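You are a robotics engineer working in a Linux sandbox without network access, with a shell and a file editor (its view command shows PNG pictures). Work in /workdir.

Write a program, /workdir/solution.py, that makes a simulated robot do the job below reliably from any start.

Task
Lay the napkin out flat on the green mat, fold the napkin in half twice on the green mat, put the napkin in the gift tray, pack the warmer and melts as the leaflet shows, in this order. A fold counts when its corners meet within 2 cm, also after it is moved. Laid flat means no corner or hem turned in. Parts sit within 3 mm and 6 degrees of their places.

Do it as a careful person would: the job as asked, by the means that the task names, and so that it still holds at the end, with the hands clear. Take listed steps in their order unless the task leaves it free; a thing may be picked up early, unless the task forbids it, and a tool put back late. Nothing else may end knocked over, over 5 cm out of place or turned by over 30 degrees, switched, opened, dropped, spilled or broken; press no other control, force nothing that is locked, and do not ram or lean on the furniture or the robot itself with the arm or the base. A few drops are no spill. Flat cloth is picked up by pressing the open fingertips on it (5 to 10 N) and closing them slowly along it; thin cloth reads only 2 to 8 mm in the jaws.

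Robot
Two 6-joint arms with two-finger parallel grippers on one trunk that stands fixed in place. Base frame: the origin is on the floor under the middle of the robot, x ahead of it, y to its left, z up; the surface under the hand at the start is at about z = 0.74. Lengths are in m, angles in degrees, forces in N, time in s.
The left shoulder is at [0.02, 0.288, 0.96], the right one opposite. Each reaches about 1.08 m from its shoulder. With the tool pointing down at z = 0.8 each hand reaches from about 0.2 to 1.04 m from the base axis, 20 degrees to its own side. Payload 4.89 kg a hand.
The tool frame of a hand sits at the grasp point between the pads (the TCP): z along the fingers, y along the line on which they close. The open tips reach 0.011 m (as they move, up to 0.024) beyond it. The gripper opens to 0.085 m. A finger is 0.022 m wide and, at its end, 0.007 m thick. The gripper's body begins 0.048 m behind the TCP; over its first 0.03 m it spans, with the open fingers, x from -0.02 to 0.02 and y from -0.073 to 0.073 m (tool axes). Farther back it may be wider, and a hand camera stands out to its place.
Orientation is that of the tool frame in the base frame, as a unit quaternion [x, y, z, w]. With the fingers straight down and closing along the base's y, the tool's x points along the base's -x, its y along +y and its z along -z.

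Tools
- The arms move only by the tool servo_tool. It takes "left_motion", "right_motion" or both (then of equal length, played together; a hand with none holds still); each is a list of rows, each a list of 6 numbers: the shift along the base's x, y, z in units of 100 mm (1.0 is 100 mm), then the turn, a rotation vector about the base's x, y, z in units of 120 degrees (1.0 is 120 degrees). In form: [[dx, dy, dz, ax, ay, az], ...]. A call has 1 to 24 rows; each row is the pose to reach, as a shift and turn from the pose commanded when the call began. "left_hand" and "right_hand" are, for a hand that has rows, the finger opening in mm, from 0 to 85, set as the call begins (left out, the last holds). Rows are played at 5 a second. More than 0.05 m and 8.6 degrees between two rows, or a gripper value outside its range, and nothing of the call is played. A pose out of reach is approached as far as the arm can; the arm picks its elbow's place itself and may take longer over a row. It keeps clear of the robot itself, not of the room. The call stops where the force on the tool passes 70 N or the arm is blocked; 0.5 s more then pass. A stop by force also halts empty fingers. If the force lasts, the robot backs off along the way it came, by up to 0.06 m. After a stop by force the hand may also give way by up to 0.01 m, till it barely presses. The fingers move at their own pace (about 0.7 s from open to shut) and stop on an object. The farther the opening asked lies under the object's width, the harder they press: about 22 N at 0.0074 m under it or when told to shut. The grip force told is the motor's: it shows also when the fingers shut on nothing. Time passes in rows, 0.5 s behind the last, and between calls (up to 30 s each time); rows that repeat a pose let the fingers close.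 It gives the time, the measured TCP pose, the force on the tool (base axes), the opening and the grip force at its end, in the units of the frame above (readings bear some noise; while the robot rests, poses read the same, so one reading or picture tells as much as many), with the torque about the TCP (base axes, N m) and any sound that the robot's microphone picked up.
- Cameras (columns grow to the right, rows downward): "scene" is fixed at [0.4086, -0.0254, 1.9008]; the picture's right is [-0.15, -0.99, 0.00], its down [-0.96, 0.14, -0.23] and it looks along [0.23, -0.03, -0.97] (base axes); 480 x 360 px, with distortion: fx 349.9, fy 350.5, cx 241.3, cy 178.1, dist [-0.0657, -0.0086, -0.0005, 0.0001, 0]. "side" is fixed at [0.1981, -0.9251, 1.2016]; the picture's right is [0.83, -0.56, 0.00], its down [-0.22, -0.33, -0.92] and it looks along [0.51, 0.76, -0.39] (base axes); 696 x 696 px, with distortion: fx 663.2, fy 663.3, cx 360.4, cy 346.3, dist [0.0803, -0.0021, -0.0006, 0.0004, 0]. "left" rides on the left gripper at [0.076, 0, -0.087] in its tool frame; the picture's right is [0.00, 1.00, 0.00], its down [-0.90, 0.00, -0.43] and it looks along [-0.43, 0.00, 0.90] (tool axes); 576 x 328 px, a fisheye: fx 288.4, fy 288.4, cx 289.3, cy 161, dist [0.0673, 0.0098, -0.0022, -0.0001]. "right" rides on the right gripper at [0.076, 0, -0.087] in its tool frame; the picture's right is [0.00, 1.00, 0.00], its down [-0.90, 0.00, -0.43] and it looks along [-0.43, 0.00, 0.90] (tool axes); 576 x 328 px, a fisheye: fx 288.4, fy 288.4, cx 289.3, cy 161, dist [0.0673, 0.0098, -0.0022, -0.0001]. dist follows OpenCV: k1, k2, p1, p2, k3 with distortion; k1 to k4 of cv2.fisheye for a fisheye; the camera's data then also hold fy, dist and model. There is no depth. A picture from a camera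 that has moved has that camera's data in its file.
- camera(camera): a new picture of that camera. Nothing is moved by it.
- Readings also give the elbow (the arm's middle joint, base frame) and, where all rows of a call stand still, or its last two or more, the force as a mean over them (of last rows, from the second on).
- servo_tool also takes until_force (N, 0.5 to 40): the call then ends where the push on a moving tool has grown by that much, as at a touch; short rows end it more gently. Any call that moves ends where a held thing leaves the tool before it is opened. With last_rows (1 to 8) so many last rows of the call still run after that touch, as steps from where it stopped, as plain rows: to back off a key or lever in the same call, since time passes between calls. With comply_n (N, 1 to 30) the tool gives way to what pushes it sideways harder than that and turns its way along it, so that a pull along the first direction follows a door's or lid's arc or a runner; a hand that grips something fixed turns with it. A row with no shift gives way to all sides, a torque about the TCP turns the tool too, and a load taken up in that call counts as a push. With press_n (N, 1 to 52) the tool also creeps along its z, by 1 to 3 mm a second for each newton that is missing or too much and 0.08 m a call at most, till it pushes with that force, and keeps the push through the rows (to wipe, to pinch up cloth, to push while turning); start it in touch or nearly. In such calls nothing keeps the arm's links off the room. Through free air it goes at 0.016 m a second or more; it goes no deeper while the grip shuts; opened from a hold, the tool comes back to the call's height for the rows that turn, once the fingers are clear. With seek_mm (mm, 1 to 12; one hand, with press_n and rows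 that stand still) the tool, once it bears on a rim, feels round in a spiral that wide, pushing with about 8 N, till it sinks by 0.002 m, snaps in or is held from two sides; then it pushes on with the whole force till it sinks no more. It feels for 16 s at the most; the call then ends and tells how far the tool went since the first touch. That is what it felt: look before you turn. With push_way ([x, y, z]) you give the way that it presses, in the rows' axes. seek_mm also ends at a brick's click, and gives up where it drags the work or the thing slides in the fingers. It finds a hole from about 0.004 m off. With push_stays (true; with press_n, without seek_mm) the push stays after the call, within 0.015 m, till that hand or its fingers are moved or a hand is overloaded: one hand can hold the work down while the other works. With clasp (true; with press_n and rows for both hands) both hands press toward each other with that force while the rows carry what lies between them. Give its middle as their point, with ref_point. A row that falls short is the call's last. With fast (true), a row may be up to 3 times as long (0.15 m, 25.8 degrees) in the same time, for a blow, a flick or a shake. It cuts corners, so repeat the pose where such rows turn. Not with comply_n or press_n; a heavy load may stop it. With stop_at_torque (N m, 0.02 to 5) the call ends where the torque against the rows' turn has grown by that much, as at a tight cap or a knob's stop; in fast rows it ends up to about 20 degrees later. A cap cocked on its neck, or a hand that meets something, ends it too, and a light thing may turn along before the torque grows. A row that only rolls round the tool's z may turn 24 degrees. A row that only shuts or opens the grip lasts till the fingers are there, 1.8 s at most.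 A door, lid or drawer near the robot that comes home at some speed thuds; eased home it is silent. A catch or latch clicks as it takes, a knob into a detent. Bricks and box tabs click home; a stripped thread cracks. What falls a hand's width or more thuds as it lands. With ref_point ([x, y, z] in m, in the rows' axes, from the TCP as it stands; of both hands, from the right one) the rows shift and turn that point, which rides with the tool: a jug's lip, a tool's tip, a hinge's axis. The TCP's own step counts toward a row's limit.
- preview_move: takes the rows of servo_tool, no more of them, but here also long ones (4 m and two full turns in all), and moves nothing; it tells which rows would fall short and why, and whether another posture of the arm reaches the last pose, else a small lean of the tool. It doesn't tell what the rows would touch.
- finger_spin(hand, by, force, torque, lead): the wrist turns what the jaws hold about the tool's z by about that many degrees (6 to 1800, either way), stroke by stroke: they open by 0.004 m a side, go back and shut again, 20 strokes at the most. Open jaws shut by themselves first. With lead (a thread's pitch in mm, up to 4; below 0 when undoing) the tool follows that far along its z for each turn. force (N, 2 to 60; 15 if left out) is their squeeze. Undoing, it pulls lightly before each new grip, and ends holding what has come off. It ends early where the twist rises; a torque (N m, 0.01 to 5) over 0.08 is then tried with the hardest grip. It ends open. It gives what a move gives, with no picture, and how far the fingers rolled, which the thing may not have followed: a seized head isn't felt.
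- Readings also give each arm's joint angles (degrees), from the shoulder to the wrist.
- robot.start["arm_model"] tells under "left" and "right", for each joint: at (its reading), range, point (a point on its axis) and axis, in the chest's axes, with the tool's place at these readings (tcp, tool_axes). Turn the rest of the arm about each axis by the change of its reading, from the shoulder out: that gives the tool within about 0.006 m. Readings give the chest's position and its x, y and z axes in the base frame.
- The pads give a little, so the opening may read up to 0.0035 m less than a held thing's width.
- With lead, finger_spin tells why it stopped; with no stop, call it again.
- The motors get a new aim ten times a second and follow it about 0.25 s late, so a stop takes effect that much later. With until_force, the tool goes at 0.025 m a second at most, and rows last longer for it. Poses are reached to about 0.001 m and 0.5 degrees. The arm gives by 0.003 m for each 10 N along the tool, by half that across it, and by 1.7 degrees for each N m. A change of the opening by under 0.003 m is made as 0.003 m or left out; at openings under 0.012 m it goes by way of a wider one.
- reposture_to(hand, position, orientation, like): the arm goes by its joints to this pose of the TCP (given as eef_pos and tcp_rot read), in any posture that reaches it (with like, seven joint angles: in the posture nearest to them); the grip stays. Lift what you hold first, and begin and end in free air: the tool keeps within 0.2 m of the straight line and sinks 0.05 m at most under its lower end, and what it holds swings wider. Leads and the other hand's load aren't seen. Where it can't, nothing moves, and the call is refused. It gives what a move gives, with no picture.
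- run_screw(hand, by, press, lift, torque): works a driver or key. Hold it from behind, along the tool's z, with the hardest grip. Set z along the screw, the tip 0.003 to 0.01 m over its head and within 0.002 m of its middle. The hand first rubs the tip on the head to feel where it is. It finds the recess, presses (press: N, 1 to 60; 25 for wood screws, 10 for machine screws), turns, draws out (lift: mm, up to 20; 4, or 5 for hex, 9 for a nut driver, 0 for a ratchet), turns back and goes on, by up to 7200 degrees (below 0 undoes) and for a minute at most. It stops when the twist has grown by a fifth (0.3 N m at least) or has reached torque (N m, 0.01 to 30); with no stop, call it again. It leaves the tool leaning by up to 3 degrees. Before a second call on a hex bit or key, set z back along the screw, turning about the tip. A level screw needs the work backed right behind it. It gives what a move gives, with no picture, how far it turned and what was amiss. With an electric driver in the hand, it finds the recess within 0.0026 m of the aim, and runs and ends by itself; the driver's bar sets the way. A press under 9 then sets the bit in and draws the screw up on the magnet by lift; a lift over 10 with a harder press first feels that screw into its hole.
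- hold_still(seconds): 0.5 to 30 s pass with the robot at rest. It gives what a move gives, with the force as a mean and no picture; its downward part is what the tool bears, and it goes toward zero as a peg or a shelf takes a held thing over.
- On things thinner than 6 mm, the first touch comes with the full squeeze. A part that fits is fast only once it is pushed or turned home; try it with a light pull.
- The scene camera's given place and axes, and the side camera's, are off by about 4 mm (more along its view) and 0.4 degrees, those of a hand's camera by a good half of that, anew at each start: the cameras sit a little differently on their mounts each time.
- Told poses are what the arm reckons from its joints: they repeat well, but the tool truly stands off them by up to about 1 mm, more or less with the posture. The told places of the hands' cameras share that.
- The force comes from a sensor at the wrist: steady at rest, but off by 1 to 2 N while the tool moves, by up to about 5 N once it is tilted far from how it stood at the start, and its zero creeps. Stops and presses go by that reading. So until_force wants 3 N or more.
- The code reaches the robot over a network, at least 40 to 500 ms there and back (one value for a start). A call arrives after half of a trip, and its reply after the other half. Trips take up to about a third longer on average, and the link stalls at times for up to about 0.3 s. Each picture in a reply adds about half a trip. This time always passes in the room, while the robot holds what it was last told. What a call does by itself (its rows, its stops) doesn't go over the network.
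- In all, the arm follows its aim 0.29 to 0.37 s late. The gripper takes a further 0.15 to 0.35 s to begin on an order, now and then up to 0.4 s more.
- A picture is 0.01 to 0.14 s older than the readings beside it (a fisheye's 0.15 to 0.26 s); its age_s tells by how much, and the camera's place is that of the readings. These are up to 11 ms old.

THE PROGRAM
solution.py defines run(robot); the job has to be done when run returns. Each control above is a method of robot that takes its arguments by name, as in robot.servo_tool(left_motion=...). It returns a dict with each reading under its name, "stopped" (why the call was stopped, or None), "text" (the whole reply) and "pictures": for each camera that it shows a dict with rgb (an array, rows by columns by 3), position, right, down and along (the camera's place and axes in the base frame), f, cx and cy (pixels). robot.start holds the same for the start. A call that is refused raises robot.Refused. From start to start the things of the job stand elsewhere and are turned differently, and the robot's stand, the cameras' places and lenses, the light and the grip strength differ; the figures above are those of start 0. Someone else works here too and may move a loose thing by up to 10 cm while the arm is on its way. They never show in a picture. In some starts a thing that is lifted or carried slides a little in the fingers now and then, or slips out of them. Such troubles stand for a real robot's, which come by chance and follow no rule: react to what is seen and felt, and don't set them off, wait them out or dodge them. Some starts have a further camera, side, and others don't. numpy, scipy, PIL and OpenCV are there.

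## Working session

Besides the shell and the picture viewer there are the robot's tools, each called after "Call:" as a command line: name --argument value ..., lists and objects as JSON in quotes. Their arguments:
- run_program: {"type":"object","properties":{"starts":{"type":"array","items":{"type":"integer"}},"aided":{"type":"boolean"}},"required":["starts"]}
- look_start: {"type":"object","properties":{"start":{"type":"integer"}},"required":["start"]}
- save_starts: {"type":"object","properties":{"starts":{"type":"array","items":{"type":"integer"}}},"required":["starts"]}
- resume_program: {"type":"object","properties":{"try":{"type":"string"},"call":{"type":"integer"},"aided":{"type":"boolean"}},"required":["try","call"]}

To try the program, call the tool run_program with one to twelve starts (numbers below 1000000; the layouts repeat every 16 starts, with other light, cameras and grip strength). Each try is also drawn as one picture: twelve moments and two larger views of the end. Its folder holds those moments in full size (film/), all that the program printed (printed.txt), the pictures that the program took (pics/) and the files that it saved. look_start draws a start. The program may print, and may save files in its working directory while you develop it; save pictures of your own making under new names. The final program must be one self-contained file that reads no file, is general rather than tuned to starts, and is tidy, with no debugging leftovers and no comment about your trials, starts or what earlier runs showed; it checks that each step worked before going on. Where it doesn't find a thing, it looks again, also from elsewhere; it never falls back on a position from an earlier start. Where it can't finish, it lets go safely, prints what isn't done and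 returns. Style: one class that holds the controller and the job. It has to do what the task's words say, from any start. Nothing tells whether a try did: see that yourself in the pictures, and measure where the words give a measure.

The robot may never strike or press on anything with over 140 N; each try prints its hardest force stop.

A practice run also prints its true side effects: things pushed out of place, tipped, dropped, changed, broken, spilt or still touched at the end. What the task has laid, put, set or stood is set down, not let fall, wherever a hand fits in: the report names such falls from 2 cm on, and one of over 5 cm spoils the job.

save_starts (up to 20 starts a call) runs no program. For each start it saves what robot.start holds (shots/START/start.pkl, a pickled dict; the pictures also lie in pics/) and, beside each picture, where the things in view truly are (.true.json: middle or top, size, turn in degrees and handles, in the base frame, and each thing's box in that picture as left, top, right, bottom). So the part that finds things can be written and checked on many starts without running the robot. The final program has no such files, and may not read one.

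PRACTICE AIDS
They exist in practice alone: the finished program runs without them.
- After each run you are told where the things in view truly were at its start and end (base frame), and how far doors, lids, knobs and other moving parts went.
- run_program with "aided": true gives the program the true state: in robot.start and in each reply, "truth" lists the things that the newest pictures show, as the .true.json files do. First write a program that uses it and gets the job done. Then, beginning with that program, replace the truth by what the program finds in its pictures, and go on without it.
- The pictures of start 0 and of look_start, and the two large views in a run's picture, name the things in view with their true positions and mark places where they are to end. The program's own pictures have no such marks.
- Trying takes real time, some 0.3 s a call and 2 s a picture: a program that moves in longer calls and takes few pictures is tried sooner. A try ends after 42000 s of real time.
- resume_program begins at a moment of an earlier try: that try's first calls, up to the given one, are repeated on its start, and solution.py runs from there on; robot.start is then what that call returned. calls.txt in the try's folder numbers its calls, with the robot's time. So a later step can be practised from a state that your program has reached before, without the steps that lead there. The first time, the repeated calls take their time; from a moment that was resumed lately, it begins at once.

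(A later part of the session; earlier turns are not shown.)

```bash
cd /workdir; cat src/f_pack.py; cat seq.sh; cat ga.py
```

```text
    # ------------------------------------------------------------------ packing the parts

    def move(self, *poses, speed=0.24, opening=None, **options):
        grip = None if opening is None else {"right": 1000 * opening}
        return self.go({"right": list(poses)}, speed, grip, **options)

    def watch(self, hand="right"):
        """A picture from a hand, once it has come to rest."""
        self.stay([hand])
        return self.look(hand)

    def view(self, xy, z, yaw, hand="right"):
        now, path = self.pose(hand), [self.aim(hand, xy, z, yaw)]
        if norm(now[:2] - xy) > 0.03:
            path = [self.raised(hand, 0.89), self.aim(hand, xy, max(z, 0.89), yaw)] + path
        elif now[2] < z - 0.02:
            path = [self.raised(hand, z - 0.02)] + path
        self.go({hand: path}, grip={hand: 85} if now[2] > z - 0.03 else None)
        return self.watch(hand)

    def overviews(self):
        for x, y, z, yaw in ((-0.16, -0.54, 1.1, 0), (-0.02, -0.6, 1.03, 50), (-0.02, -0.38, 1.03, -50)):
            yield self.view(self.on_mat(x, y), z, yaw)

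    def find_tray(self):
        """Find the tray from above, then fix its place from close by."""
        for pic in self.overviews():
            tray = self.spot_tray(pic)
            if tray is not None:
                self.tray = tray
                self.spot_loose(pic, self.on_tray(0.0, -0.25), (0.2, 0.17))
                if self.fit_sockets("right"):
                    return True
        return False

    def spot_loose(self, pic, centre, half):
        spots = {name: self.spot(name, pic, centre, half) for name in PARTS if name not in self.packed}
        self.loose.update({name: spot for name, spot in spots.items() if spot is not None})
        return spots

    def fit_sockets(self, hand):
        """Look at the free sockets. This tells the tray's place and, the first time, how the hand's camera sits."""
        first = hand not in self.camera_errors
        stands = [(0.03, 0.0, 1.03, 0), (0.1, -0.02, 0.87, -85), (0.085, 0.0, 0.85, 0), (0.1, 0.0, 0.87, 85)]
        pics = [self.view(self.on_tray(x, y), z, yaw, hand) for x, y, z, yaw in (stands if first else [(0.09, 0.0, 0.9, 0)])]
        shape = sockets(name for name in list(PARTS)[1:] if name not in self.packed)
        spread = [0.01, 0.01, 0, 0, 0, 0.05 * (len(shape.rims) > 1)] + first * [0.003, 0.003, 0.003, 0.005, 0.005, 0.005]
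        state, share = shape.fit(pics, shape.snap(pics, self.tray, 0.012), spread, (6, 4, 2.5, 1.5))
        self.w("calib", hand, np.round(state * 1000, 1).tolist(), share)
        if share < 0.55:
            return False
        self.tray = state_at(state[:3], state[3:6])
        self.camera_errors.setdefault(hand, state[6:])
        return True

    def leads(self, name):
        """Places at which a part may be: where it was last, then what views from above show."""
        if name in self.loose:
            yield self.loose[name]
        for half in ((0.2, 0.17), (0.26, 0.42)):
            for pic in self.overviews():
                near = self.spot_loose(pic, self.on_tray(0.0, -0.25), half)[name]
                if near is not None:
                    yield near

    def find(self, name):
        """The state of a loose part, and posts for the other parts round it. None if it is not seen."""
        part = PARTS[name]
        for near in self.leads(name):
            by_stack = self.packed and norm(near[:2] - self.seat_of("warmer")[:2]) < 0.11
            z = max(near[2] + part.half + 0.085, 0.89 * bool(by_stack))
            pics = [self.view(near[:2], z, -40)]
            nearer = self.spot(name, pics[0], near[:2], (0.09, 0.09), near[2])
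            if nearer is None:
                continue
            if norm(nearer - near) > 0.02:
                near, pics = nearer, [self.view(nearer[:2], z, -40)]
            pics.append(self.view(near[:2], z, 40))
            state = self.stance(name, pics, near)
            self.report(name, "stance", state, sorted([(round(q, 2), round(tilt_of(s)), round(heading(axis_of(s)))) for s, q in self.fits])[::-1][:5])
            if state is not None:
                self.loose[name] = state[:3]
                spots = list(self.loose.items())
                spots += [(other, self.spot(other, pic, state[:2], (0.11, 0.11))) for pic in pics for other in self.loose]
                return state, [(*spot[:2], PARTS[other].radius, spot[2] + PARTS[other].half) for other, spot in spots
                               if other != name and spot is not None and norm(spot[:2] - state[:2]) > 0.025]
        return None, []

    def seat_of(self, name):
        part = PARTS[name]
        return np.append(self.on_tray(*part.seat[:2]), part.seat[2] + part.half)

    def posts(self, loose):
        """What a hand must keep off, as upright posts (x, y, radius, top): the rim, the napkin, the leaflet, parts."""
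        (x, y), steps = TRAY / 2 - 0.0035, np.linspace(-1, 1, 60)
        posts = [(*self.on_tray(*point), 0.0035, RIM) for s in steps
                 for point in ((x, s * y), (-x, s * y), (0.048, s * y), (s * x, y), (s * x, -y))]
        posts += [(*self.on_tray(0.235 + back, 0.35 * s - 0.1), 0.03, TABLE + 2.7 * back + 0.03)
                  for s in steps for back in (0.0, 0.02, 0.045, 0.09)]
        posts += [(*self.seat_of(name)[:2], PARTS[name].radius, self.seat_of(name)[2] + PARTS[name].half)
                  for name in self.packed]
        return np.array(posts + loose)

    def clearance(self, pose, opening, posts, load=()):
        points = pose[:3] + self.attitude(pose).apply(np.concatenate([*hand_boxes(opening), *load]))
        beside = norm(points[:, None, :2] - posts[:, :2]) - posts[:, 2]
        return np.maximum(beside, points[:, None, 2] - posts[:, 3]).min()

    def roomiest(self, poses, opening, posts):
        """The pose that leaves the most room, and of equal ones the least turned."""
        return max(poses, key=lambda pose: min(self.clearance(pose, opening, posts), 0.01) - 2e-5 * abs(pose[3])
                   - (not self.reaches("right", pose + 0.1 * UP)))

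    def gripping(self, part, middle, yaw, lean=(0.0, 0.0), depth=None):
        """The pose in which the fingertips reach `depth` past a part's middle."""
        depth = part.half - part.hold if depth is None else depth
        return self.placed(middle[:2], middle[2], yaw, lean, finger_reach(2 * part.radius) - depth)

    def grips(self, part):
        return -0.005 < self.width("right") - 2 * part.radius < 0.003 and self.now["right_grasp_force"] > 5

    def take(self, name, state, pose):
        """Shut the jaws on a part, after a last look from close by. Tells whether they hold it."""
        part = PARTS[name]
        above = 2 * part.half - part.hold + 0.012 + 0.012 * (tilt_of(state) > 10)
        self.move(pose + max(self.pose("right")[2] - pose[2], above) * UP, pose + above * UP, opening=2 * part.radius + 0.014)
        again, share = body(part).fit([self.watch()], state, [0.003, 0.003], (6, 4, 2.5, 1.5))
        self.report(name, "last", again, round(share, 2))
        pose = pose + np.pad(again[:2] - state[:2], (0, 4))
        if share < 0.4:
            return False
        if self.move(pose + (above - 0.006) * UP, pose, speed=0.025, until_force=8):
            if self.pose("right")[2] - pose[2] > 0.008:
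                return False
            self.move(self.pose("right") + 0.002 * UP)
        self.stay(["right"], grip=2000 * part.radius - 8)
        return self.grips(part)

    def release(self, part, wider=0.0045):
        self.stay(["right"], grip=max(2000 * part.radius + 1000 * wider, 1000 * self.width("right")))
        self.move(self.pose("right") + 0.035 * UP, speed=0.08)

    def ferry(self, name, goal, posts):
        """Carry a part to over a pose, as low as the things on the way allow. Tells whether it is still held."""
        part, start = PARTS[name], self.pose("right")
        path, load = np.linspace(start, goal, 16), [circle(part.radius, finger_reach(2 * part.radius) + part.hold)]
        for z in np.arange(start[2] + 0.02, 1.0, 0.01):
            path[:, 2] = np.maximum(path[:, 2], z)
            if min(self.clearance(pose, 2 * part.radius, posts, load) for pose in path) > 0.012:
                break
        stopped = self.move(*path, speed=0.15)
        self.loose[name] = np.append(self.pose("right")[:2], BOARD + part.half)
        return not stopped and self.grips(part)

    def set_down(self, name, goal, posts):
        if self.ferry(name, goal, posts):
            self.move(goal + 0.012 * UP, speed=0.1)
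            self.move(goal - 0.006 * UP, speed=0.01, until_force=4)

    def stand_up(self, name, state, loose):
        """Take a part that lies or leans, turn it up and set it down on a free spot of the board."""
        part, posts = PARTS[name], self.posts(loose)
        tilt, way = min(tilt_of(state), 90.0), heading(axis_of(state))
        low, high = min(tilt / 2, 20.0), min(tilt - min(tilt / 2, 20.0), 46.0)
        plans = {wrap(way): (high, low), wrap(way + 180): (low, high)}
        pose = self.roomiest([self.gripping(part, state, yaw, -first * unit(way), 0.007) for yaw, (first, _) in plans.items()],
                             2 * part.radius + 0.014, posts)
        spots = [self.on_tray(x, y) for x in np.arange(-0.1, 0.07, 0.04) for y in np.arange(-0.3, -0.17, 0.04)]
        goals = [self.gripping(part, [*xy, BOARD + part.half + 0.005], pose[3], plans[pose[3]][1] * unit(way), 0.007) for xy in spots]
        if self.take(name, state, pose):
            self.set_down(name, max(goals, key=lambda goal: min(self.clearance(goal, 0.085, posts), 0.015)
                                    + min((norm(posts[:, :2] - goal[:2]) - posts[:, 2]).min(), 0.07)), posts)
        self.release(part, 0.014)

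    def sight(self, name, pic, held):
        """Where a picture shows the socket or the part that the held part goes into. None if not near its place."""
        part, xy = PARTS[name], self.seat_of(name)[:2]
        cv2.fillConvexPoly(pic["free"], cv2.convexHull(Shape.pixels(pic, 1.08 * body(part).solid, held).astype(np.int32)), 0)
        if part.mouth[1] == BLOCK:
            shape, guess = Shape([], [circle(*part.mouth)]), state_at([*xy, 0.0])
        else:
            shape, guess = body(PARTS[self.packed[-1]]), state_at(self.seat_of(self.packed[-1]))
        state, share = shape.fit([pic], guess, [0.003, 0.003], (6, 4, 2.5, 1.5))
        self.w("mouth", np.round((state[:2] - xy) * 1000, 1), round(share, 2))
        if share < 0.5 or norm(state[:2] - xy) > 0.005:
            return None
        if part.mouth[1] == BLOCK:
            self.tray[:2] += state[:2] - xy
            return state[:2]
        return (state[:2] + xy) / 2

    def insert(self, name, state, loose):
        """Take a part to its seat and lower it by touch. Tells whether it was let go there."""
        part, posts, seat = PARTS[name], self.posts(loose), self.seat_of(name)
        sunk, rest = part.mouth[1] - part.seat[2], BOARD + part.half
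        level = np.append(state[:2], rest if abs(state[2] - rest) < 0.004 else state[2])
        origin = self.roomiest([self.gripping(part, level, yaw) for yaw in range(-100, 101, 10)], 2 * part.radius + 0.014, posts)
        pose = self.roomiest([self.gripping(part, seat, yaw) for yaw in range(-100, 101, 5)], 2 * part.radius + 0.005, posts)
        ahead = np.array([*(0.7 * part.radius * unit(pose[3])), 0.032 + sunk, 0, 0, 0])
        if not (self.take(name, state, origin) and self.ferry(name, pose + ahead, posts)):
            return False
        pic, now = self.watch(), self.pose("right")
        nominal = state_at(now[:3] + seat - pose[:3])
        held = body(part).fit([pic], nominal, [0.002, 0.002, 0.004, 0.1, 0.1], (6, 4, 2.5, 1.5))[0]
        self.report(name, "held", held, np.round(self.attitude(now).inv().apply(held[:3] - nominal[:3]) * 1000, 1))
        target = self.sight(name, pic, held)
        if target is None:
            self.set_down(name, origin, posts)
            self.release(part)
            self.find_tray()
            return False
        pose[:2] = target
        if self.move(np.array([*target, *now[2:]]), pose + (min(sunk, 0.007) + 0.006) * UP, speed=0.1):
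            return False
        self.move(pose - 0.003 * UP, speed=0.008, until_force=5)
        self.w("short", round((self.pose("right")[2] - pose[2]) * 1000, 1))
        if self.grips(part) and name != "red melt" and self.pose("right")[2] - pose[2] > 0.003:
            self.stay(["right"], press_n=8, seek_mm=4)
            self.w("short", round((self.pose("right")[2] - pose[2]) * 1000, 1))
        return self.grips(part)

    def seated(self, name):
        """Look at a part in its seat from two sides. Returns its state, or None, and whether it sits well."""
        part, seat = PARTS[name], self.seat_of(name)
        pics = [self.view(seat[:2], max(seat[2] + part.half + 0.07, 0.875 * ("dish" in self.packed)), yaw) for yaw in (-20, 60)]
        shape = body(part, (part.mouth[1] - part.seat[2]) * (part.mouth[1] == BLOCK))
        state, share = shape.fit(pics, shape.snap(pics, state_at(seat), 0.006), [0.005, 0.005, 0.005, 0.15, 0.15])
        self.report(name, "check", state, np.round((state[:3] - seat) * 1000, 1), round(share, 2))
        if share < 0.45 or self.spot(name, pics[0], seat[:2], (0.015, 0.015), seat[2]) is None and part.hue not in (None, 183):
            return None, False
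        off = state[:3] - seat
        sits = norm(off[:2]) < (0.0026 if name == "red melt" else 0.007) and off[2] < 0.0035
        sits = sits and (name == "tealight" or tilt_of(state) < 6)
        if sits and part.mouth[1] == BLOCK and norm(off[:2]) > 0.002:
            self.tray[:2] += off[:2]
        return state, sits

    def press_home(self, name, state):
        """Press on a part's top with both fingertips."""
        part = PARTS[name]
        opening, top = 2 * part.radius - 0.014, self.seat_of(name)[2] + part.half
        pose = self.roomiest([self.placed(state[:2], top, yaw, (0, 0), finger_reach(opening)) for yaw in range(-100, 101, 10)],
                             opening, self.posts([]))
        self.move(pose + 0.04 * UP, pose + 0.012 * UP, opening=opening)
        self.move(pose - 0.003 * UP, speed=0.008, until_force=6)
        self.move(pose + 0.04 * UP, speed=0.1)

    def pack(self, name):
        part, state, loose = PARTS[name], None, []
        for _ in range(8):
            if state is None:
                state, loose = self.find(name)
            if state is None:
                return False
            if tilt_of(state) > 9:
                self.stand_up(name, state, loose)
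                state = None
                continue
            placed, state = self.insert(name, state, loose), None
            self.release(part)
            if placed:
                state, sits = self.seated(name)
                if state is not None and not sits and name != "red melt":
                    self.press_home(name, state)
                    state, sits = self.seated(name)
                if sits:
                    self.packed.append(name)
                    del self.loose[name]
                    return True
        return False

for d in runs/$1_*; do echo -n "${d: -3}: "; grep  "\] N\|hem \|GATE [mt]" $d/log.txt | grep -o "trail L=[0-9.p]*\|corner d=[0-9.]*\|SEEN [0-9N]\|abandon\|hem [0-9]\|fetched\|GATE [mt][a-z]* [0-9.inf]*" | sed 's/trail L=0//; s/corner d=0/D/; s/SEEN /S/; s/hem /h/; s/abandon/X/; s/GATE mat /M/; s/GATE tray /T/; s/fetched/F/' | tr '\n' ' '; tail -1 $d/log.txt | cut -d']' -f1; done
import sys,re,glob,ast,numpy as np
from itertools import combinations as cb
def sp(C): return max(np.linalg.norm(a-b) for a,b in cb(C,2)), max(np.linalg.norm((a-b)[:2]) for a,b in cb(C,2))
def f1(C):
    e=lambda i,j: np.linalg.norm(C[i]-C[j]); return min(max(e(0,1),e(2,3)),max(e(0,3),e(1,2)))
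for r in sys.argv[1:]:
  for d in sorted(glob.glob(f'runs/{r}_*')):
    prev=None; st=[]; g=''
    for l in open(d+'/log.txt'):
        if 'GATE flat' in l: g=l.split('GATE ')[1].strip()
        if 'GATE mat' in l or 'GATE tray' in l:
            print(d[-3:],f'  c{c:.0f}',l.split('GATE ')[1].strip().ljust(10),'true %2.0f/%2.0f'%sp(C),' '.join(st),''.join('(%d,%d,%d)'%tuple(x) for x in C),(g.split() or [''])[-1] if 'mat' in l else ''); st=[]
        m=re.match(r'\[\d+s c([\d.]+)\] N(\d+) (.*?) ?(area [\d.]+)? ?TRUE open (\S+) top (\S+) (\[\[.*\]\])',l)
        if not m: continue
        t=m.group(3); C=np.array(ast.literal_eval(m.group(7))); c=float(m.group(1))
        if t.startswith(('stagger','even')): st.append(f'[N{m.group(2)} {t.split(" extent")[0].replace("stagger ","")}'+(' T%.0f/%.0f'%sp(C) if t[0]=='e' else '')+']')
        if t.startswith('tail'): print(d[-3:],'     ',t)
        if t.startswith('SEEN'):
            if prev=='0': print(d[-3:],f'c{c:.0f} F1 {t[5]} gate',(g.split()+['']*4)[3],'true %.0f'%f1(C),t[6:].replace('one',''))
            if prev=='1' and t[5]=='N' and True: print(d[-3:],f'  c{c:.0f} F2 rejected',g,'true %2.0f/%2.0f'%sp(C))
            prev=t[5]
```

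```bash
cd /workdir; cat ds3.py; cat rc.py; ls runs | sed 's/_.*//' | uniq | tail -12; cat sub.py; python3 ga.py 060 | cut -c1-260 | head -80
```

```text
# tray looks (overhead + slanted) with truth
import re,glob,pickle,numpy as np,pk,solution as S
out=[]
for d in sorted(sum((glob.glob(f'runs/{r}_*') for r in ('056','057','060')),[])):
    L=pk.looks(d); err=tray=None; n=None; spoiled=False; cyc=0
    for l in open(d+'/log.txt'):
        m=re.search(r'calib right (\[.*\])',l)
        if m:
            v=np.array(eval(m.group(1)))/1000; tray=S.state_at(v[:3],v[3:6])
            if err is None: err=v[6:]
        m=re.search(r'look (\w+) (\d+)',l)
        if m: n=int(m.group(2))
        if ' stowed ' in l: spoiled=False; cyc+=1
        if re.search(r'N\d+ (flat pressed|hem [BCF] )',l): spoiled=True
        if re.search(r'N\d+ stagger',l) and not spoiled:
            f,t=L[n-1]
            if t['cam']!='right': continue
            C=np.array([x for x in t['truth'] if x['name']=='napkin'][0]['own_corners'])
            aside=t['right'][0][1]-tray[1]
            out.append(dict(run=d[5:8]+'_'+d[-3:],cyc=cyc,n=n,f=f,t=t,err=err,tray=tray,C=C,aside=aside))
pickle.dump(out,open('ds3.pkl','wb')); print(len(out),len({(o['run'],o['cyc']) for o in out}))
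import re,glob,ast,json,numpy as np,pk,solution as S
# raised corners: survey tips against hover tips
def ctl(d):
    c=S.GiftPacker.__new__(S.GiftPacker); c.camera_errors={}
    for l in open(d+'/log.txt'):
        m=re.search(r'calib (\w+) (\[.*\])',l)
        if m and m.group(1) not in c.camera_errors: c.camera_errors[m.group(1)]=np.array(ast.literal_eval(m.group(2)))[6:]/1000
    return c
def pic(c,f,t):
    p=pk.load(f); h=t['cam']; c.mat=np.array(t['mat']); c.pose=lambda k: np.array(t[k][0]); c.width=lambda k: t[k][1]
    return c.unmasked(h,p)
if __name__=='__main__':
  rows=[]
  for d in sorted(glob.glob('runs/03[47]_*')):
    c=ctl(d); L=pk.looks(d); last=None; sv=None
    for l in open(d+'/log.txt'):
        m=re.search(r'look (\w+) (\d+)',l)
        if m: last=int(m.group(2))
        if ' SEEN 0' in l: sv=last
        m=re.search(r' tips (\[\[.*?\]\]).*TRUE.*(\[\[.*\]\])',l)
        if m:
            p=pic(c,*L[sv-1]); cl=c.see_cloth(p); K=c.corners(cl); K=K[2:]+K[:2]
            H=np.array(ast.literal_eval(m.group(1))); T=np.array(ast.literal_eval(m.group(2)))
            for k,h in zip(K,H):
                s=(k['tip']-c.mat)*1000; t=T[np.argmin(S.norm(T[:,:2]-h))]
                rows.append((t[2],d[-2:],np.round(s-t[:2]).astype(int).tolist(),(h-t[:2]).tolist(),round(float(S.norm(s-h))),round(k['flaw'],1)))
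  for r in sorted(rows,key=lambda r:-r[4])[:22]: print(r)
  print(np.percentile([r[4] for r in rows],[50,75,90]))
049
050
051
052
053
054
055
056
057
058
059
060
def sub(p,*pairs):
    s=open(p).read()
    for a,b in pairs:
        assert a in s,(p,a)
        s=s.replace(a,b)
    open(p,'w').write(s)
def between(p,a,b,new):
    s=open(p).read(); i=s.index(a); j=s.index(b,i) if b else len(s)
    open(p,'w').write(s[:i]+new+s[j:])
100 c649 F1 1 gate 0.70 true 22  0.5 0.2 0.2 0.4 [161 338 162 332] 0.008
100   c698 mat 0.29   true 34/34 [N42 [3.5 2. ] flap 0] (202,8,1)(175,-13,4)(185,12,1)(183,10,4) 0.75
100       tail 0.129 end -0.047
100   c801 tray 1.09  true 28/28 [N52 [28.5  0.5] flap 0] [N53 [ 2.5 23.5] flap 0] [N54 even 29 h20 shift [-16.   0.] T36/36] [N55 [ 7.  10.5] flap 0] [N56 [ 6.5 24.5] flap 0] [N57 even 25 h7 shift [-6.  4.] T29/29] [N58 [7. 9.] flap 0] [N59 [ 5.5 22.5] flap 0
101 c239 F1 1 gate 0.54 true 12  0.2 0.2 0.2 0.1 [170 339 165 327] 0.005
101   c284 mat 0.96   true 19/16 [N23 [ 7.  11.5] flap 0] (144,16,11)(135,15,15)(140,18,1)(134,29,2) 0.97
101       tail 0.137 end -0.047
101   c382 tray 0.78  true 25/25 [N33 [49.5  0. ] flap 150] [N34 [34.5  0. ] flap 0] [N35 even 35 h13 shift [ 0. 16.] T42/41] [N36 [36.5  0. ] flap 0] [N37 [23.  0.] flap 2] [N38 even 24 h12 shift [ 0. 16.] T30/29] [N39 [27.  0.] flap 0] [N40 [11.5  0.5] flap 
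101   c410 tray inf   true 25/25 [N45 [9. 0.] flap 0] [N50 [24.  0.] flap 0] [N51 [11.   1.5] flap 0] (-174,-262,29)(-177,-268,28)(-165,-256,19)(-182,-274,19) 
101 c722 F1 N gate 14.13 true 315  0.3 0.6 1.2 0.2 [320 310 317 332] 0.017
102 c257 F1 1 gate 0.96 true 16  0.6 0.5 0.2 0.3 [158 342 166 344] 0.007
102   c304 F2 rejected flat 9.82 f1 15.01 f2 1.31 true 40/40
102 c597 F1 1 gate 0.41 true 9  0.3 0.1 0.2 0.3 [165 340 165 332] 0.005
102   c646 mat 0.43   true 18/15 [N49 [6. 0.] flap 0] (134,16,3)(135,15,3)(141,19,15)(149,13,12) 0.55
102       tail 0.135 end -0.047
102   c724 tray 0.56  true 23/21 [N59 [14.5  0. ] flap 0] [N60 [13.5  0.5] flap 0] [N61 even 18 h13 shift [-0. 10.] T18/15] [N62 [5.5 0.5] flap 0] [N63 [5. 1.] flap 0] [N64 even 11 h10 shift [0. 0.] T23/21] (-200,-297,22)(-199,-298,21)(-198,-287,31)(-189,-279,
102   c757 tray inf   true 39/39 [N65 [5. 1.] flap 0] [N70 [13.5  2. ] flap 0] [N71 [13.5  1. ] flap 0] (-200,-315,20)(-199,-298,20)(-198,-290,23)(-190,-277,21) 
103 c249 F1 1 gate 0.34 true 11  0.3 0.2 0.2 0.2 [165 339 162 330] 0.004
103   c303 mat 1.87   true 42/31 [N21 [20. 17.] flap 4] (153,43,1)(151,49,1)(161,44,8)(139,22,31) 0.47
103   c303 F2 rejected flat 9.39 f1 16.49 f2 0.47 true 42/31
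103 c468 F1 1 gate 0.49 true 49  0.2 0.2 0.2 0.4 [164 338 164 329] 0.005
103   c521 mat 0.4    true 54/54 [N42 [1.  5.5] flap 0] (211,54,5)(215,50,5)(212,49,9)(178,11,1) 0.74
103       tail 0.129 end -0.047
103   c605 tray 0.45  true  6/ 6 [N52 [16.5  2.5] flap 0] [N53 [15.5  3. ] flap 0] [N54 even 16 h8 shift [ 0. 12.] T13/13] [N55 [7. 0.] flap 0] [N56 [7.  6.5] flap 0] [N57 even 9 h4 shift [-3.  4.] T6/6] (-193,-272,25)(-190,-272,26)(-188,-276,26)(-191,-274,23)
103   c640 tray inf   true 12/11 [N58 [6.  6.5] flap 0] [N63 [10.  4.] flap 0] [N64 [0.5 3.5] flap 0] (-189,-263,27)(-190,-273,23)(-190,-274,24)(-191,-273,20) 
104 c238 F1 1 gate 0.48 true 6  0.2 0.1 0.2 0.3 [167 341 167 333] 0.005
104   c290 mat 0.25   true  9/ 9 [N21 [0.  3.5] flap 0] (150,46,4)(151,53,5)(152,49,5)(144,52,8) 0.41
104       tail 0.117 end -0.037
104   c356 tray 0.39  true 14/14 [N31 [4.5 6. ] flap 0] [N32 [2.  6.5] flap 0] [N33 even 8 h6 shift [-3. -0.] T14/14] (-204,-295,22)(-209,-297,22)(-203,-294,25)(-203,-308,26) 
104   c389 tray inf   true 38/38 [N34 [3. 6.] flap 0] [N39 [0.  2.5] flap 0] [N40 [0.  2.5] flap 258] (-204,-296,22)(-205,-334,19)(-205,-312,20)(-207,-329,25) 
104 c624 F1 N gate 13.23 true 312  0.3 0.5 0.2 0.8 [308 311 310 315] 0.017
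104 c688 F1 N gate 12.29 true 303  0.4 0.3 0.6 0.3 [300 330 291 331] 0.012
104 c757 F1 1 gate 0.97 true 26  0.2 0.1 0.2 0.7 [167 341 156 336] 0.011
104   c806 mat 1.13   true 18/18 [N77 [15.  5.] flap 0] (139,46,5)(136,51,4)(141,41,7)(124,46,9) 0.63
104       tail 0.121 end -0.041
106 c248 F1 1 gate 0.39 true 9  0.3 0.2 0.3 0.3 [168 340 167 332] 0.004
106   c312 mat 0.61   true 14/14 [N21 [0.  8.5] flap 0] (163,46,1)(161,50,2)(168,48,1)(171,40,2) 0.41
106       tail 0.112 end -0.032
106   c382 tray 0.44  true 13/13 [N31 [ 0.  10.5] flap 0] [N32 [ 0.  10.5] flap 0] [N33 even 9 h0 shift [-7.  0.] T13/13] (-191,-285,19)(-192,-285,20)(-188,-276,19)(-181,-278,23) 
106   c418 tray inf   true 21/21 [N34 [ 0. 11.] flap 0] [N39 [19.  45.5] flap 39] [N40 [17.   6.5] flap 0] (-191,-285,19)(-191,-306,20)(-193,-289,21)(-182,-300,21) 
107 c239 F1 1 gate 0.60 true 37  0.3 0.2 0.4 0.2 [164 335 168 338] 0.007
107   c290 mat 1.83   true 48/48 [N24 [25.5  2.5] flap 0] (146,73,4)(161,73,4)(135,70,22)(139,30,1) 0.92
107   c290 F2 rejected flat 9.78 f1 17.16 f2 0.92 true 48/48
107 c770 F1 1 gate 0.38 true 45  0.3 0.2 0.2 0.2 [164 341 167 330] 0.004
108 c213 F1 1 gate 0.55 true 19  0.1 0.3 0.3 0.4 [165 344 164 333] 0.006
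108   c257 mat inf    true 60/60 [N21 [49.5  8. ] flap 368] (168,36,6)(164,44,9)(129,26,8)(113,13,9) 0.98
108   c257 F2 rejected flat 9.82 f1 17.24 f2 0.98 true 60/60
108 c496 F1 1 gate 0.78 true 14  0.2 0.2 0.3 0.7 [162 341 167 333] 0.006
108   c538 F2 rejected flat 10.08 f1 17.22 f2 1.30 true 63/62
109 c210 F1 1 gate 0.47 true 4  0.1 0.1 0.3 0.2 [167 340 165 336] 0.005
109   c256 mat 1.07   true 17/12 [N21 [11.5  9.5] flap 0] (146,16,5)(145,20,5)(150,11,9)(139,10,18) 0.65
109       tail 0.126 end -0.046
109   c327 tray 0.92  true 16/ 6 [N31 [24.   3.5] flap 0] [N32 [18.5  3.5] flap 0] [N33 even 25 h18 shift [-0. 16.] T21/17] [N34 [11.5  6. ] flap 0] [N35 [7. 6.] flap 0] [N36 even 18 h17 shift [-3.  3.] T16/6] (-181,-280,21)(-183,-280,22)(-178,-278,26)(-179,-2
109   c356 tray inf   true 19/18 [N37 [7.  5.5] flap 0] [N42 [9. 3.] flap 0] [N43 [6. 2.] flap 0] (-181,-280,22)(-185,-298,20)(-182,-281,23)(-183,-286,23) 
109 c554 F1 1 gate 0.65 true 8  0.1 0.1 0.4 0.5 [168 344 162 335] 0.007
109   c596 mat 1.08   true 22/15 [N68 [15.   1.5] flap 5] (162,10,5)(162,17,6)(161,13,14)(148,16,21) 0.41
109       tail 0.140 end -0.047
109   c682 tray 0.69  true 19/11 [N78 [29.5  1. ] flap 87] [N79 [26.5  1.5] flap 135] [N80 even 26 h7 shift [ 0. 16.] T29/25] [N81 [16.   5.5] flap 5] [N82 [14.  6.] flap 0] [N83 even 16 h9 shift [-2.  9.] T20/13] [N84 [11.5  6. ] flap 0] [N85 [10.5  6. ] flap
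109   c711 tray inf   true 18/ 9 [N87 [10.  6.] flap 0] [N92 [11.5  5. ] flap 4] [N93 [8.5 5. ] flap 1] (-187,-282,22)(-190,-282,23)(-187,-283,29)(-183,-287,39) 
110 c263 F1 1 gate 0.45 true 7  0.2 0.3 0.2 0.3 [167 339 164 332] 0.005
110   c309 mat 0.43   true 16/ 7 [N23 [6.  0.5] flap 0] (142,9,9)(137,9,15)(144,9,1)(143,13,2) 0.41
110       tail 0.122 end -0.042
110   c372 tray inf   true 43/43 [N33 [54.5  0. ] flap 323] [N34 [37.5  0. ] flap 0] (-196,-294,27)(-196,-300,31)(-184,-259,24)(-198,-292,20) 
110   c403 tray inf   true 46/46 [N35 [38.  0.] flap 0] [N40 [52.  0.] flap 415] [N41 [39.  0.] flap 0] (-196,-304,20)(-198,-300,26)(-184,-260,24)(-198,-294,19) 
110 c624 F1 0 gate 15.29 true 328  0.2 0.4 0.5 0.7 [333 327 327 320] 0.009
110 c653 F1 1 gate 0.54 true 12  0.3 0.4 0.3 0.5 [166 336 170 327] 0.006
110   c698 mat 1.06   true 18/12 [N69 [14.  5.] flap 0] (186,12,1)(178,15,16)(185,24,14)(188,22,4) 0.31
110       tail 0.123 end -0.043
110   c789 tray 0.75  true 20/11 [N79 [25.5  0. ] flap 0] [N80 [25.5  4. ] flap 0] [N81 even 26 h10 shift [-1. 16.] T27/22] [N82 [12.5  4.5] flap 0] [N83 [11.5  4.5] flap 0] [N84 even 15 h11 shift [-1.  9.] T19/13] [N85 [12.5  5. ] flap 0] [N86 [11.  5.] flap 
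110   c819 tray inf   true 16/15 [N88 [11.  5.] flap 0] [N93 [12.5  0. ] flap 0] [N94 [5.5 0. ] flap 0] (-180,-282,19)(-184,-287,33)(-191,-287,30)(-186,-296,20) 
111 c285 F1 1 gate 0.72 true 13  0.5 0.3 0.2 0.4 [162 330 158 335] 0.007
111   c341 mat 0.79   true 34/33 [N23 [ 0.5 11. ] flap 0] (148,45,5)(169,35,7)(168,32,11)(141,51,2) 1.05
111       tail 0.141 end -0.047
111   c428 tray 0.81  true 21/17 [N33 [ 4.  19.5] flap 0] [N34 [ 1.5 19.5] flap 0] [N35 even 25 h18 shift [-16.   0.] T30/27] [N36 [4.5 6. ] flap 0] [N37 [2.5 6.5] flap 0] [N38 even 16 h15 shift [-2.  0.] T21/17] (-193,-294,22)(-190,-280,29)(-190,-283,35)(-199
111   c465 tray inf   true 37/37 [N39 [2.5 6.5] flap 0] [N44 [6.5 7. ] flap 0] [N45 [5.5 7. ] flap 0] (-193,-318,21)(-189,-281,21)(-190,-287,24)(-199,-295,19) 
112 c252 F1 1 gate 1.02 true 14  0.5 0.2 0.2 0.7 [161 341 158 339] 0.011
112   c309 mat inf    true 25/25 [N21 [14.  3.] flap 332] (192,37,1)(179,42,1)(202,33,1)(184,40,13) 0.63
112   c309 F2 rejected flat 9.53 f1 16.74 f2 0.63 true 25/25
112 c532 F1 1 gate 0.52 true 10  0.3 0.2 0.2 0.1 [164 341 170 333] 0.006
112   c594 mat 0.89   true 25/16 [N44 [12.5  0.5] flap 0] (146,55,1)(130,52,20)(144,50,12)(142,60,2) 0.62
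```

```bash
cd /workdir; cat f1c.py; python3 f1c.py 054 055 056 057 060 | cut -c1-230 | head -120
```

```text
import sys,re,glob,ast,numpy as np
rows=[]
for d in sorted(sum((glob.glob(f'runs/{r}_*') for r in sys.argv[1:]),[])):
    before=None; hang=None
    for l in open(d+'/log.txt'):
        m=re.match(r'\[\d+s c([\d.]+)\] N(\d+) (.*?) ?(area [\d.]+)? ?TRUE open (\S+) top (\S+) (\[\[.*\]\])',l)
        if not m: continue
        t=m.group(3); C=np.array(ast.literal_eval(m.group(7)))
        if t.startswith('tips'): before=C; n=m.group(2)
        elif t.startswith('hang') and before is not None: hang=C
        elif t.startswith('abandon'): before=None
        elif t.startswith('SEEN') and before is not None:
            idx={(sx,sy):int(np.argmax(before[:,0]*sx+before[:,1]*sy)) for sx in (1,-1) for sy in (1,-1)}
            s=''
            for sx in (1,-1):
                b,u=idx[sx,-1],idx[sx,1]
                s+=' | z0 bot %2d top %2d'%(before[b,2],before[u,2])+' hang %4d %4d %3d'%tuple(hang[b]-hang[u])+' after %4d %4d z %2d %2d'%(*(C[b]-C[u])[:2],C[b,2],C[u,2])
            rows.append((np.linalg.norm((C[idx[1,-1]]-C[idx[1,1]])[:2]),f'{d[5:8]}_{d[-3:]} N{n:>3} S{t[5]}'+s)); before=None
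for r in sorted(rows): print(r[1])
056_124 N 17 S1 | z0 bot  4 top 16 hang   -4  -17  -4 after    0    2 z  5 19 | z0 bot  1 top  2 hang   -7   -2   1 after   -4   -5 z  9 10
056_114 N  9 S1 | z0 bot  1 top 10 hang    1  -27  -5 after    1   -3 z  1 11 | z0 bot  4 top  3 hang   -4   -4   0 after   -2   -5 z  1  3
056_120 N  9 S1 | z0 bot 17 top  3 hang   -6  -30   7 after    1   -3 z  1  9 | z0 bot  1 top  1 hang   -1  -10   1 after   -1   -5 z  3  3
056_117 N 35 SN | z0 bot  1 top  4 hang   -1   -7   2 after    1   -4 z  2  4 | z0 bot  7 top  1 hang  -11   -2  -5 after   -7    2 z  1  2
060_106 N  9 S1 | z0 bot  3 top  7 hang    3  -13   0 after    1   -4 z  1  4 | z0 bot  3 top  1 hang   -4  -16   4 after   -3   -7 z  1  5
060_109 N  9 S1 | z0 bot  3 top  1 hang    2   -4   0 after    1   -4 z  7  7 | z0 bot  6 top  1 hang    4   -9   2 after    2   -4 z  2  2
056_121 N 13 S1 | z0 bot  1 top 10 hang   -2   -9   1 after    2   -5 z  2  9 | z0 bot 10 top  1 hang   -3   -9  -4 after   -2   -1 z  1  1
057_116 N 11 S1 | z0 bot  8 top  6 hang    4  -13   0 after    5   -2 z  3 13 | z0 bot  1 top  6 hang   -4  -29  -1 after    0   -4 z  1 12
060_110 N 11 S1 | z0 bot  5 top  2 hang    3   -3   0 after    2   -5 z  1  3 | z0 bot  6 top  1 hang   -3  -13   0 after   -5   -3 z  1  5
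060_112 N 32 S1 | z0 bot  8 top  3 hang    5   -7   0 after    4   -4 z  2 10 | z0 bot 14 top  3 hang   -2   -9  -2 after   -3   -2 z  1  2
056_123 N 48 S1 | z0 bot  1 top 11 hang   -6  -18   1 after   -3   -5 z  3 10 | z0 bot  1 top  1 hang  -14   -4   1 after  -10   -9 z  1  1
060_103 N  9 S1 | z0 bot  7 top  2 hang    2  -19   3 after    0   -6 z  1  5 | z0 bot  1 top  1 hang    1    1   7 after    1  -11 z  8  5
060_102 N 37 S1 | z0 bot  1 top  3 hang   -1   -8   5 after    1   -6 z  7  8 | z0 bot  3 top  9 hang    2   -7  -5 after   -1    0 z  1 10
060_104 N  9 S1 | z0 bot  1 top  1 hang   -2  -17   0 after   -1   -6 z  8  8 | z0 bot  1 top  1 hang   -1    0   3 after   -2   -4 z  6  5
056_123 N 11 S1 | z0 bot  2 top  1 hang    2   -1   2 after    2   -6 z  1  1 | z0 bot  1 top  7 hang    2  -11   0 after   -1   -7 z  5 11
057_103 N  9 S1 | z0 bot 17 top  1 hang    5   -9  -3 after    6   -3 z  1  2 | z0 bot  1 top  1 hang    7   -2   0 after    4   -3 z  1  2
057_120 N  7 S1 | z0 bot  2 top  1 hang   -7  -18   1 after   -3   -6 z  1  1 | z0 bot  8 top  1 hang    3  -19   2 after   -1   -6 z  1  1
056_115 N  9 S1 | z0 bot  1 top  2 hang   -4  -19   4 after    0   -7 z  1  2 | z0 bot  1 top  1 hang   -3  -20  -3 after   -2   -4 z  4  4
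057_114 N  9 S1 | z0 bot  8 top  1 hang   -1  -18   2 after    0   -7 z  3  6 | z0 bot  3 top  1 hang    0   -4   2 after   -1   -3 z  1  1
057_118 N 11 S1 | z0 bot  2 top  4 hang   -7   -2   3 after   -5   -5 z  5  5 | z0 bot  6 top  1 hang   -6  -15  -4 after   -7   -1 z  1  4
060_109 N 56 S1 | z0 bot  1 top  3 hang    3  -25  -1 after    3   -7 z  7  8 | z0 bot  1 top  1 hang    2  -13   3 after    1   -4 z  7  8
056_122 N  9 S1 | z0 bot 19 top  1 hang  -14  -18  14 after   -4   -7 z  1  1 | z0 bot  1 top  5 hang   -6   -5   4 after   -6   -9 z 10  6
057_121 N  9 S1 | z0 bot  6 top 12 hang    1  -32   0 after    8   -1 z  1 14 | z0 bot  3 top  7 hang   11  -14  -1 after    6   -5 z  1  6
060_111 N 11 S1 | z0 bot  1 top  9 hang   -4  -12  -5 after   -6    6 z  9 14 | z0 bot  5 top  1 hang   -7  -35   7 after   -8  -10 z  2  2
056_113 N  9 S1 | z0 bot  6 top  1 hang   -4  -21   5 after    4   -8 z  1  1 | z0 bot 14 top 12 hang    5  -29   0 after    2   -3 z  1  9
056_116 N 11 S1 | z0 bot  3 top  4 hang   -7   -5   5 after   -7   -6 z  1  5 | z0 bot  8 top  1 hang  -12   -9  -2 after  -12   -4 z  3  4
056_122 N 74 S1 | z0 bot  2 top  1 hang    7   -8   1 after    8   -5 z  6  2 | z0 bot  6 top  1 hang    1   -5  -6 after   -1   -3 z  1  1
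060_102 N 11 S1 | z0 bot  1 top  9 hang   -6   -4   4 after   -6   -8 z  9 11 | z0 bot  5 top  9 hang   -9  -17  -5 after  -12   -2 z  1 11
056_115 N 34 S1 | z0 bot 11 top  1 hang    4  -16   3 after    7   -8 z  1  6 | z0 bot  1 top  2 hang    5  -15   0 after   -1   -3 z  2  4
060_100 N 30 S1 | z0 bot  5 top  1 hang   12   -2  -9 after    8    7 z  1  2 | z0 bot  1 top  9 hang   15   -6  -1 after    9  -19 z 15 22
060_108 N  9 S1 | z0 bot  2 top 14 hang    0  -15   1 after    4  -10 z  4 11 | z0 bot  1 top  1 hang   12    1   4 after   10  -16 z  8  8
060_108 N 34 S1 | z0 bot  5 top  7 hang   10  -13   0 after    9   -6 z  2 11 | z0 bot  3 top  2 hang   11   -4  -2 after    6   -4 z  2  4
056_118 N 11 S1 | z0 bot 18 top  7 hang  -16  -21  10 after   -9   -7 z  1  8 | z0 bot  3 top 12 hang  -16  -20 -11 after  -19   -1 z  2 13
060_110 N 57 S1 | z0 bot 12 top  4 hang   -4  -27   7 after    1  -12 z  1  4 | z0 bot  7 top  1 hang    6  -19   2 after    0   -5 z  2  2
060_101 N 11 S1 | z0 bot  7 top  2 hang    6  -17   3 after    5  -11 z  2  5 | z0 bot  1 top  5 hang    7  -11   7 after    0   -7 z  6  9
057_113 N 11 SN | z0 bot  7 top 14 hang  -15  -19   4 after  -12   -4 z  1  7 | z0 bot  4 top  3 hang  -12  -24   7 after  -11  -14 z  5  4
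056_117 N 79 S1 | z0 bot  2 top  3 hang   14   -5  -4 after   13   -1 z  8  5 | z0 bot  1 top  7 hang   16   -4   2 after   17  -17 z 12 16
060_112 N  9 S1 | z0 bot  7 top  1 hang    3  -23   3 after   12   -6 z  1  6 | z0 bot  5 top 14 hang    6  -16  -1 after    4    1 z  1 14
057_123 N  9 S1 | z0 bot 14 top  1 hang    0  -19  10 after    2  -14 z  1  7 | z0 bot 13 top  1 hang   -7  -10  -4 after   -6   -1 z  1  6
056_120 N 52 S1 | z0 bot 13 top 19 hang  -12  -31   4 after  -12   -8 z  0 22 | z0 bot  7 top  1 hang  -10   -4   0 after   -8   -2 z  1  4
056_119 N 15 S1 | z0 bot 10 top 18 hang   13  -27  -7 after   15    6 z  1 23 | z0 bot  2 top  1 hang    2  -15   2 after    1   -4 z  6  8
056_117 N 45 SN | z0 bot  5 top  1 hang   18   -5   2 after   15   -9 z  7  1 | z0 bot  1 top  9 hang    4  -13  -5 after    2    0 z  3 12
060_104 N 65 S1 | z0 bot  1 top 18 hang   12  -38  -3 after   18   -3 z  9 28 | z0 bot  1 top  5 hang   15   -8   1 after    4   -9 z  4  8
057_115 N  9 SN | z0 bot  1 top  1 hang  -16  -45  -2 after  -18   -5 z  0  1 | z0 bot  1 top 12 hang   -1  -25   0 after   -2   -3 z  9  9
056_117 N  9 SN | z0 bot  6 top  3 hang   17   -8   3 after   17  -10 z  2  8 | z0 bot  1 top  1 hang   16    1 -25 after   16   19 z  5  1
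056_122 N 36 S1 | z0 bot 23 top 19 hang    8  -41   1 after   19    7 z  1 26 | z0 bot  2 top  8 hang    9  -16  -2 after    4   -5 z  3  9
056_124 N 47 SN | z0 bot  1 top 18 hang  -16   -8 -19 after   -9   19 z  9 18 | z0 bot  2 top  4 hang  -17   -7  -1 after  -15  -10 z  8  8
056_120 N 30 S1 | z0 bot  1 top  1 hang   -3   -1  15 after  -15  -26 z  8  1 | z0 bot  1 top  6 hang    9   -4   6 after    0  -13 z 14 17
060_107 N 12 S1 | z0 bot 20 top  7 hang  -21  -44  13 after  -11  -28 z  1 22 | z0 bot  3 top 14 hang   -2  -11   1 after    1    1 z  2  7
060_107 N 50 S1 | z0 bot 19 top  1 hang  -20  -15  17 after  -31  -33 z  1  1 | z0 bot  3 top  1 hang   -6  -11   2 after   -6   -8 z  5  4
060_103 N 30 S1 | z0 bot 14 top  8 hang  -11  -20   8 after  -22  -44 z  1  5 | z0 bot 12 top  1 hang   -2  -11   0 after   -3   -6 z  4  5
```

```bash
cd /workdir; python3 ga.py 055 056 057 060 | grep " mat " | cut -c1-170 | awk '{print}' | sort -k4,4n | head -90
```

```text
108   c257 mat inf    true 60/60 [N21 [49.5  8. ] flap 368] (168,36,6)(164,44,9)(129,26,8)(113,13,9) 0.98
112   c309 mat inf    true 25/25 [N21 [14.  3.] flap 332] (192,37,1)(179,42,1)(202,33,1)(184,40,13) 0.63
120   c724 mat 0.0    true 27/24 [N64 [0. 0.] flap 0] (154,47,11)(152,46,11)(147,52,14)(133,35,0) 0.62
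122   c255 mat inf    true 94/93 [N21 [0.  7.5] flap 227] (126,43,1)(129,51,1)(126,44,9)(50,1,3) 0.42
123   c642 mat 0.15   true 15/10 [N60 [2.  0.5] flap 0] (146,46,16)(149,44,2)(156,47,5)(152,47,7) 0.55
122   c1078 mat 0.2    true 23/20 [N86 [2. 2.] flap 0] (175,49,13)(157,52,2)(165,46,1)(176,47,13) 0.81
104   c290 mat 0.25   true  9/ 9 [N21 [0.  3.5] flap 0] (150,46,4)(151,53,5)(152,49,5)(144,52,8) 0.41
100   c698 mat 0.29   true 34/34 [N42 [3.5 2. ] flap 0] (202,8,1)(175,-13,4)(185,12,1)(183,10,4) 0.75
118   c294 mat 0.36   true 15/11 [N23 [5. 0.] flap 0] (153,29,2)(146,20,1)(150,20,13)(154,19,1) 0.55
103   c521 mat 0.4    true 54/54 [N42 [1.  5.5] flap 0] (211,54,5)(215,50,5)(212,49,9)(178,11,1) 0.74
102   c646 mat 0.43   true 18/15 [N49 [6. 0.] flap 0] (134,16,3)(135,15,3)(141,19,15)(149,13,12) 0.55
110   c309 mat 0.43   true 16/ 7 [N23 [6.  0.5] flap 0] (142,9,9)(137,9,15)(144,9,1)(143,13,2) 0.41
115   c500 mat 0.43   true 20/18 [N46 [6. 0.] flap 0] (163,47,9)(159,44,15)(150,43,1)(145,51,2) 0.60
119   c450 mat 0.5    true 23/18 [N27 [7.  0.5] flap 0] (201,42,21)(199,45,23)(204,44,1)(187,49,9) 0.64
121   c300 mat 0.55   true 23/22 [N25 [1.5 7.5] flap 0] (190,19,13)(171,22,1)(169,24,5)(187,15,10) 0.81
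106   c312 mat 0.61   true 14/14 [N21 [0.  8.5] flap 0] (163,46,1)(161,50,2)(168,48,1)(171,40,2) 0.41
116   c297 mat 0.61   true 15/11 [N23 [8. 3.] flap 0] (183,22,13)(192,16,3)(192,24,4)(185,19,1) 0.43
114   c248 mat 0.64   true 15/10 [N21 [5.  7.5] flap 0] (164,54,2)(165,57,13)(157,51,13)(165,48,1) 0.50
123   c313 mat 0.72   true 19/18 [N23 [10.  1.] flap 0] (147,49,1)(149,43,1)(156,50,13)(165,48,8) 0.54
113   c254 mat 0.76   true 23/23 [N21 [10.5  1.5] flap 0] (131,46,1)(126,54,1)(149,53,3)(137,53,13) 0.52
111   c341 mat 0.79   true 34/33 [N23 [ 0.5 11. ] flap 0] (148,45,5)(169,35,7)(168,32,11)(141,51,2) 1.05
112   c594 mat 0.89   true 25/16 [N44 [12.5  0.5] flap 0] (146,55,1)(130,52,20)(144,50,12)(142,60,2) 0.62
101   c284 mat 0.96   true 19/16 [N23 [ 7.  11.5] flap 0] (144,16,11)(135,15,15)(140,18,1)(134,29,2) 0.97
110   c698 mat 1.06   true 18/12 [N69 [14.  5.] flap 0] (186,12,1)(178,15,16)(185,24,14)(188,22,4) 0.31
109   c256 mat 1.07   true 17/12 [N21 [11.5  9.5] flap 0] (146,16,5)(145,20,5)(150,11,9)(139,10,18) 0.65
109   c596 mat 1.08   true 22/15 [N68 [15.   1.5] flap 5] (162,10,5)(162,17,6)(161,13,14)(148,16,21) 0.41
104   c806 mat 1.13   true 18/18 [N77 [15.  5.] flap 0] (139,46,5)(136,51,4)(141,41,7)(124,46,9) 0.63
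120   c261 mat 1.26   true 18/18 [N21 [17.   4.5] flap 0] (168,33,1)(167,36,2)(185,34,3)(177,30,5) 0.56
107   c290 mat 1.83   true 48/48 [N24 [25.5  2.5] flap 0] (146,73,4)(161,73,4)(135,70,22)(139,30,1) 0.92
103   c303 mat 1.87   true 42/31 [N21 [20. 17.] flap 4] (153,43,1)(151,49,1)(161,44,8)(139,22,31) 0.47
122   c602 mat 2.04   true 14/14 [N48 [27.5  7.5] flap 0] (166,42,1)(165,45,6)(171,42,8)(157,40,11) 0.40
115   c245 mat 2.46   true 36/35 [N21 [ 0.5 34.5] flap 125] (181,38,11)(170,58,1)(162,67,1)(185,66,14) 0.82
```

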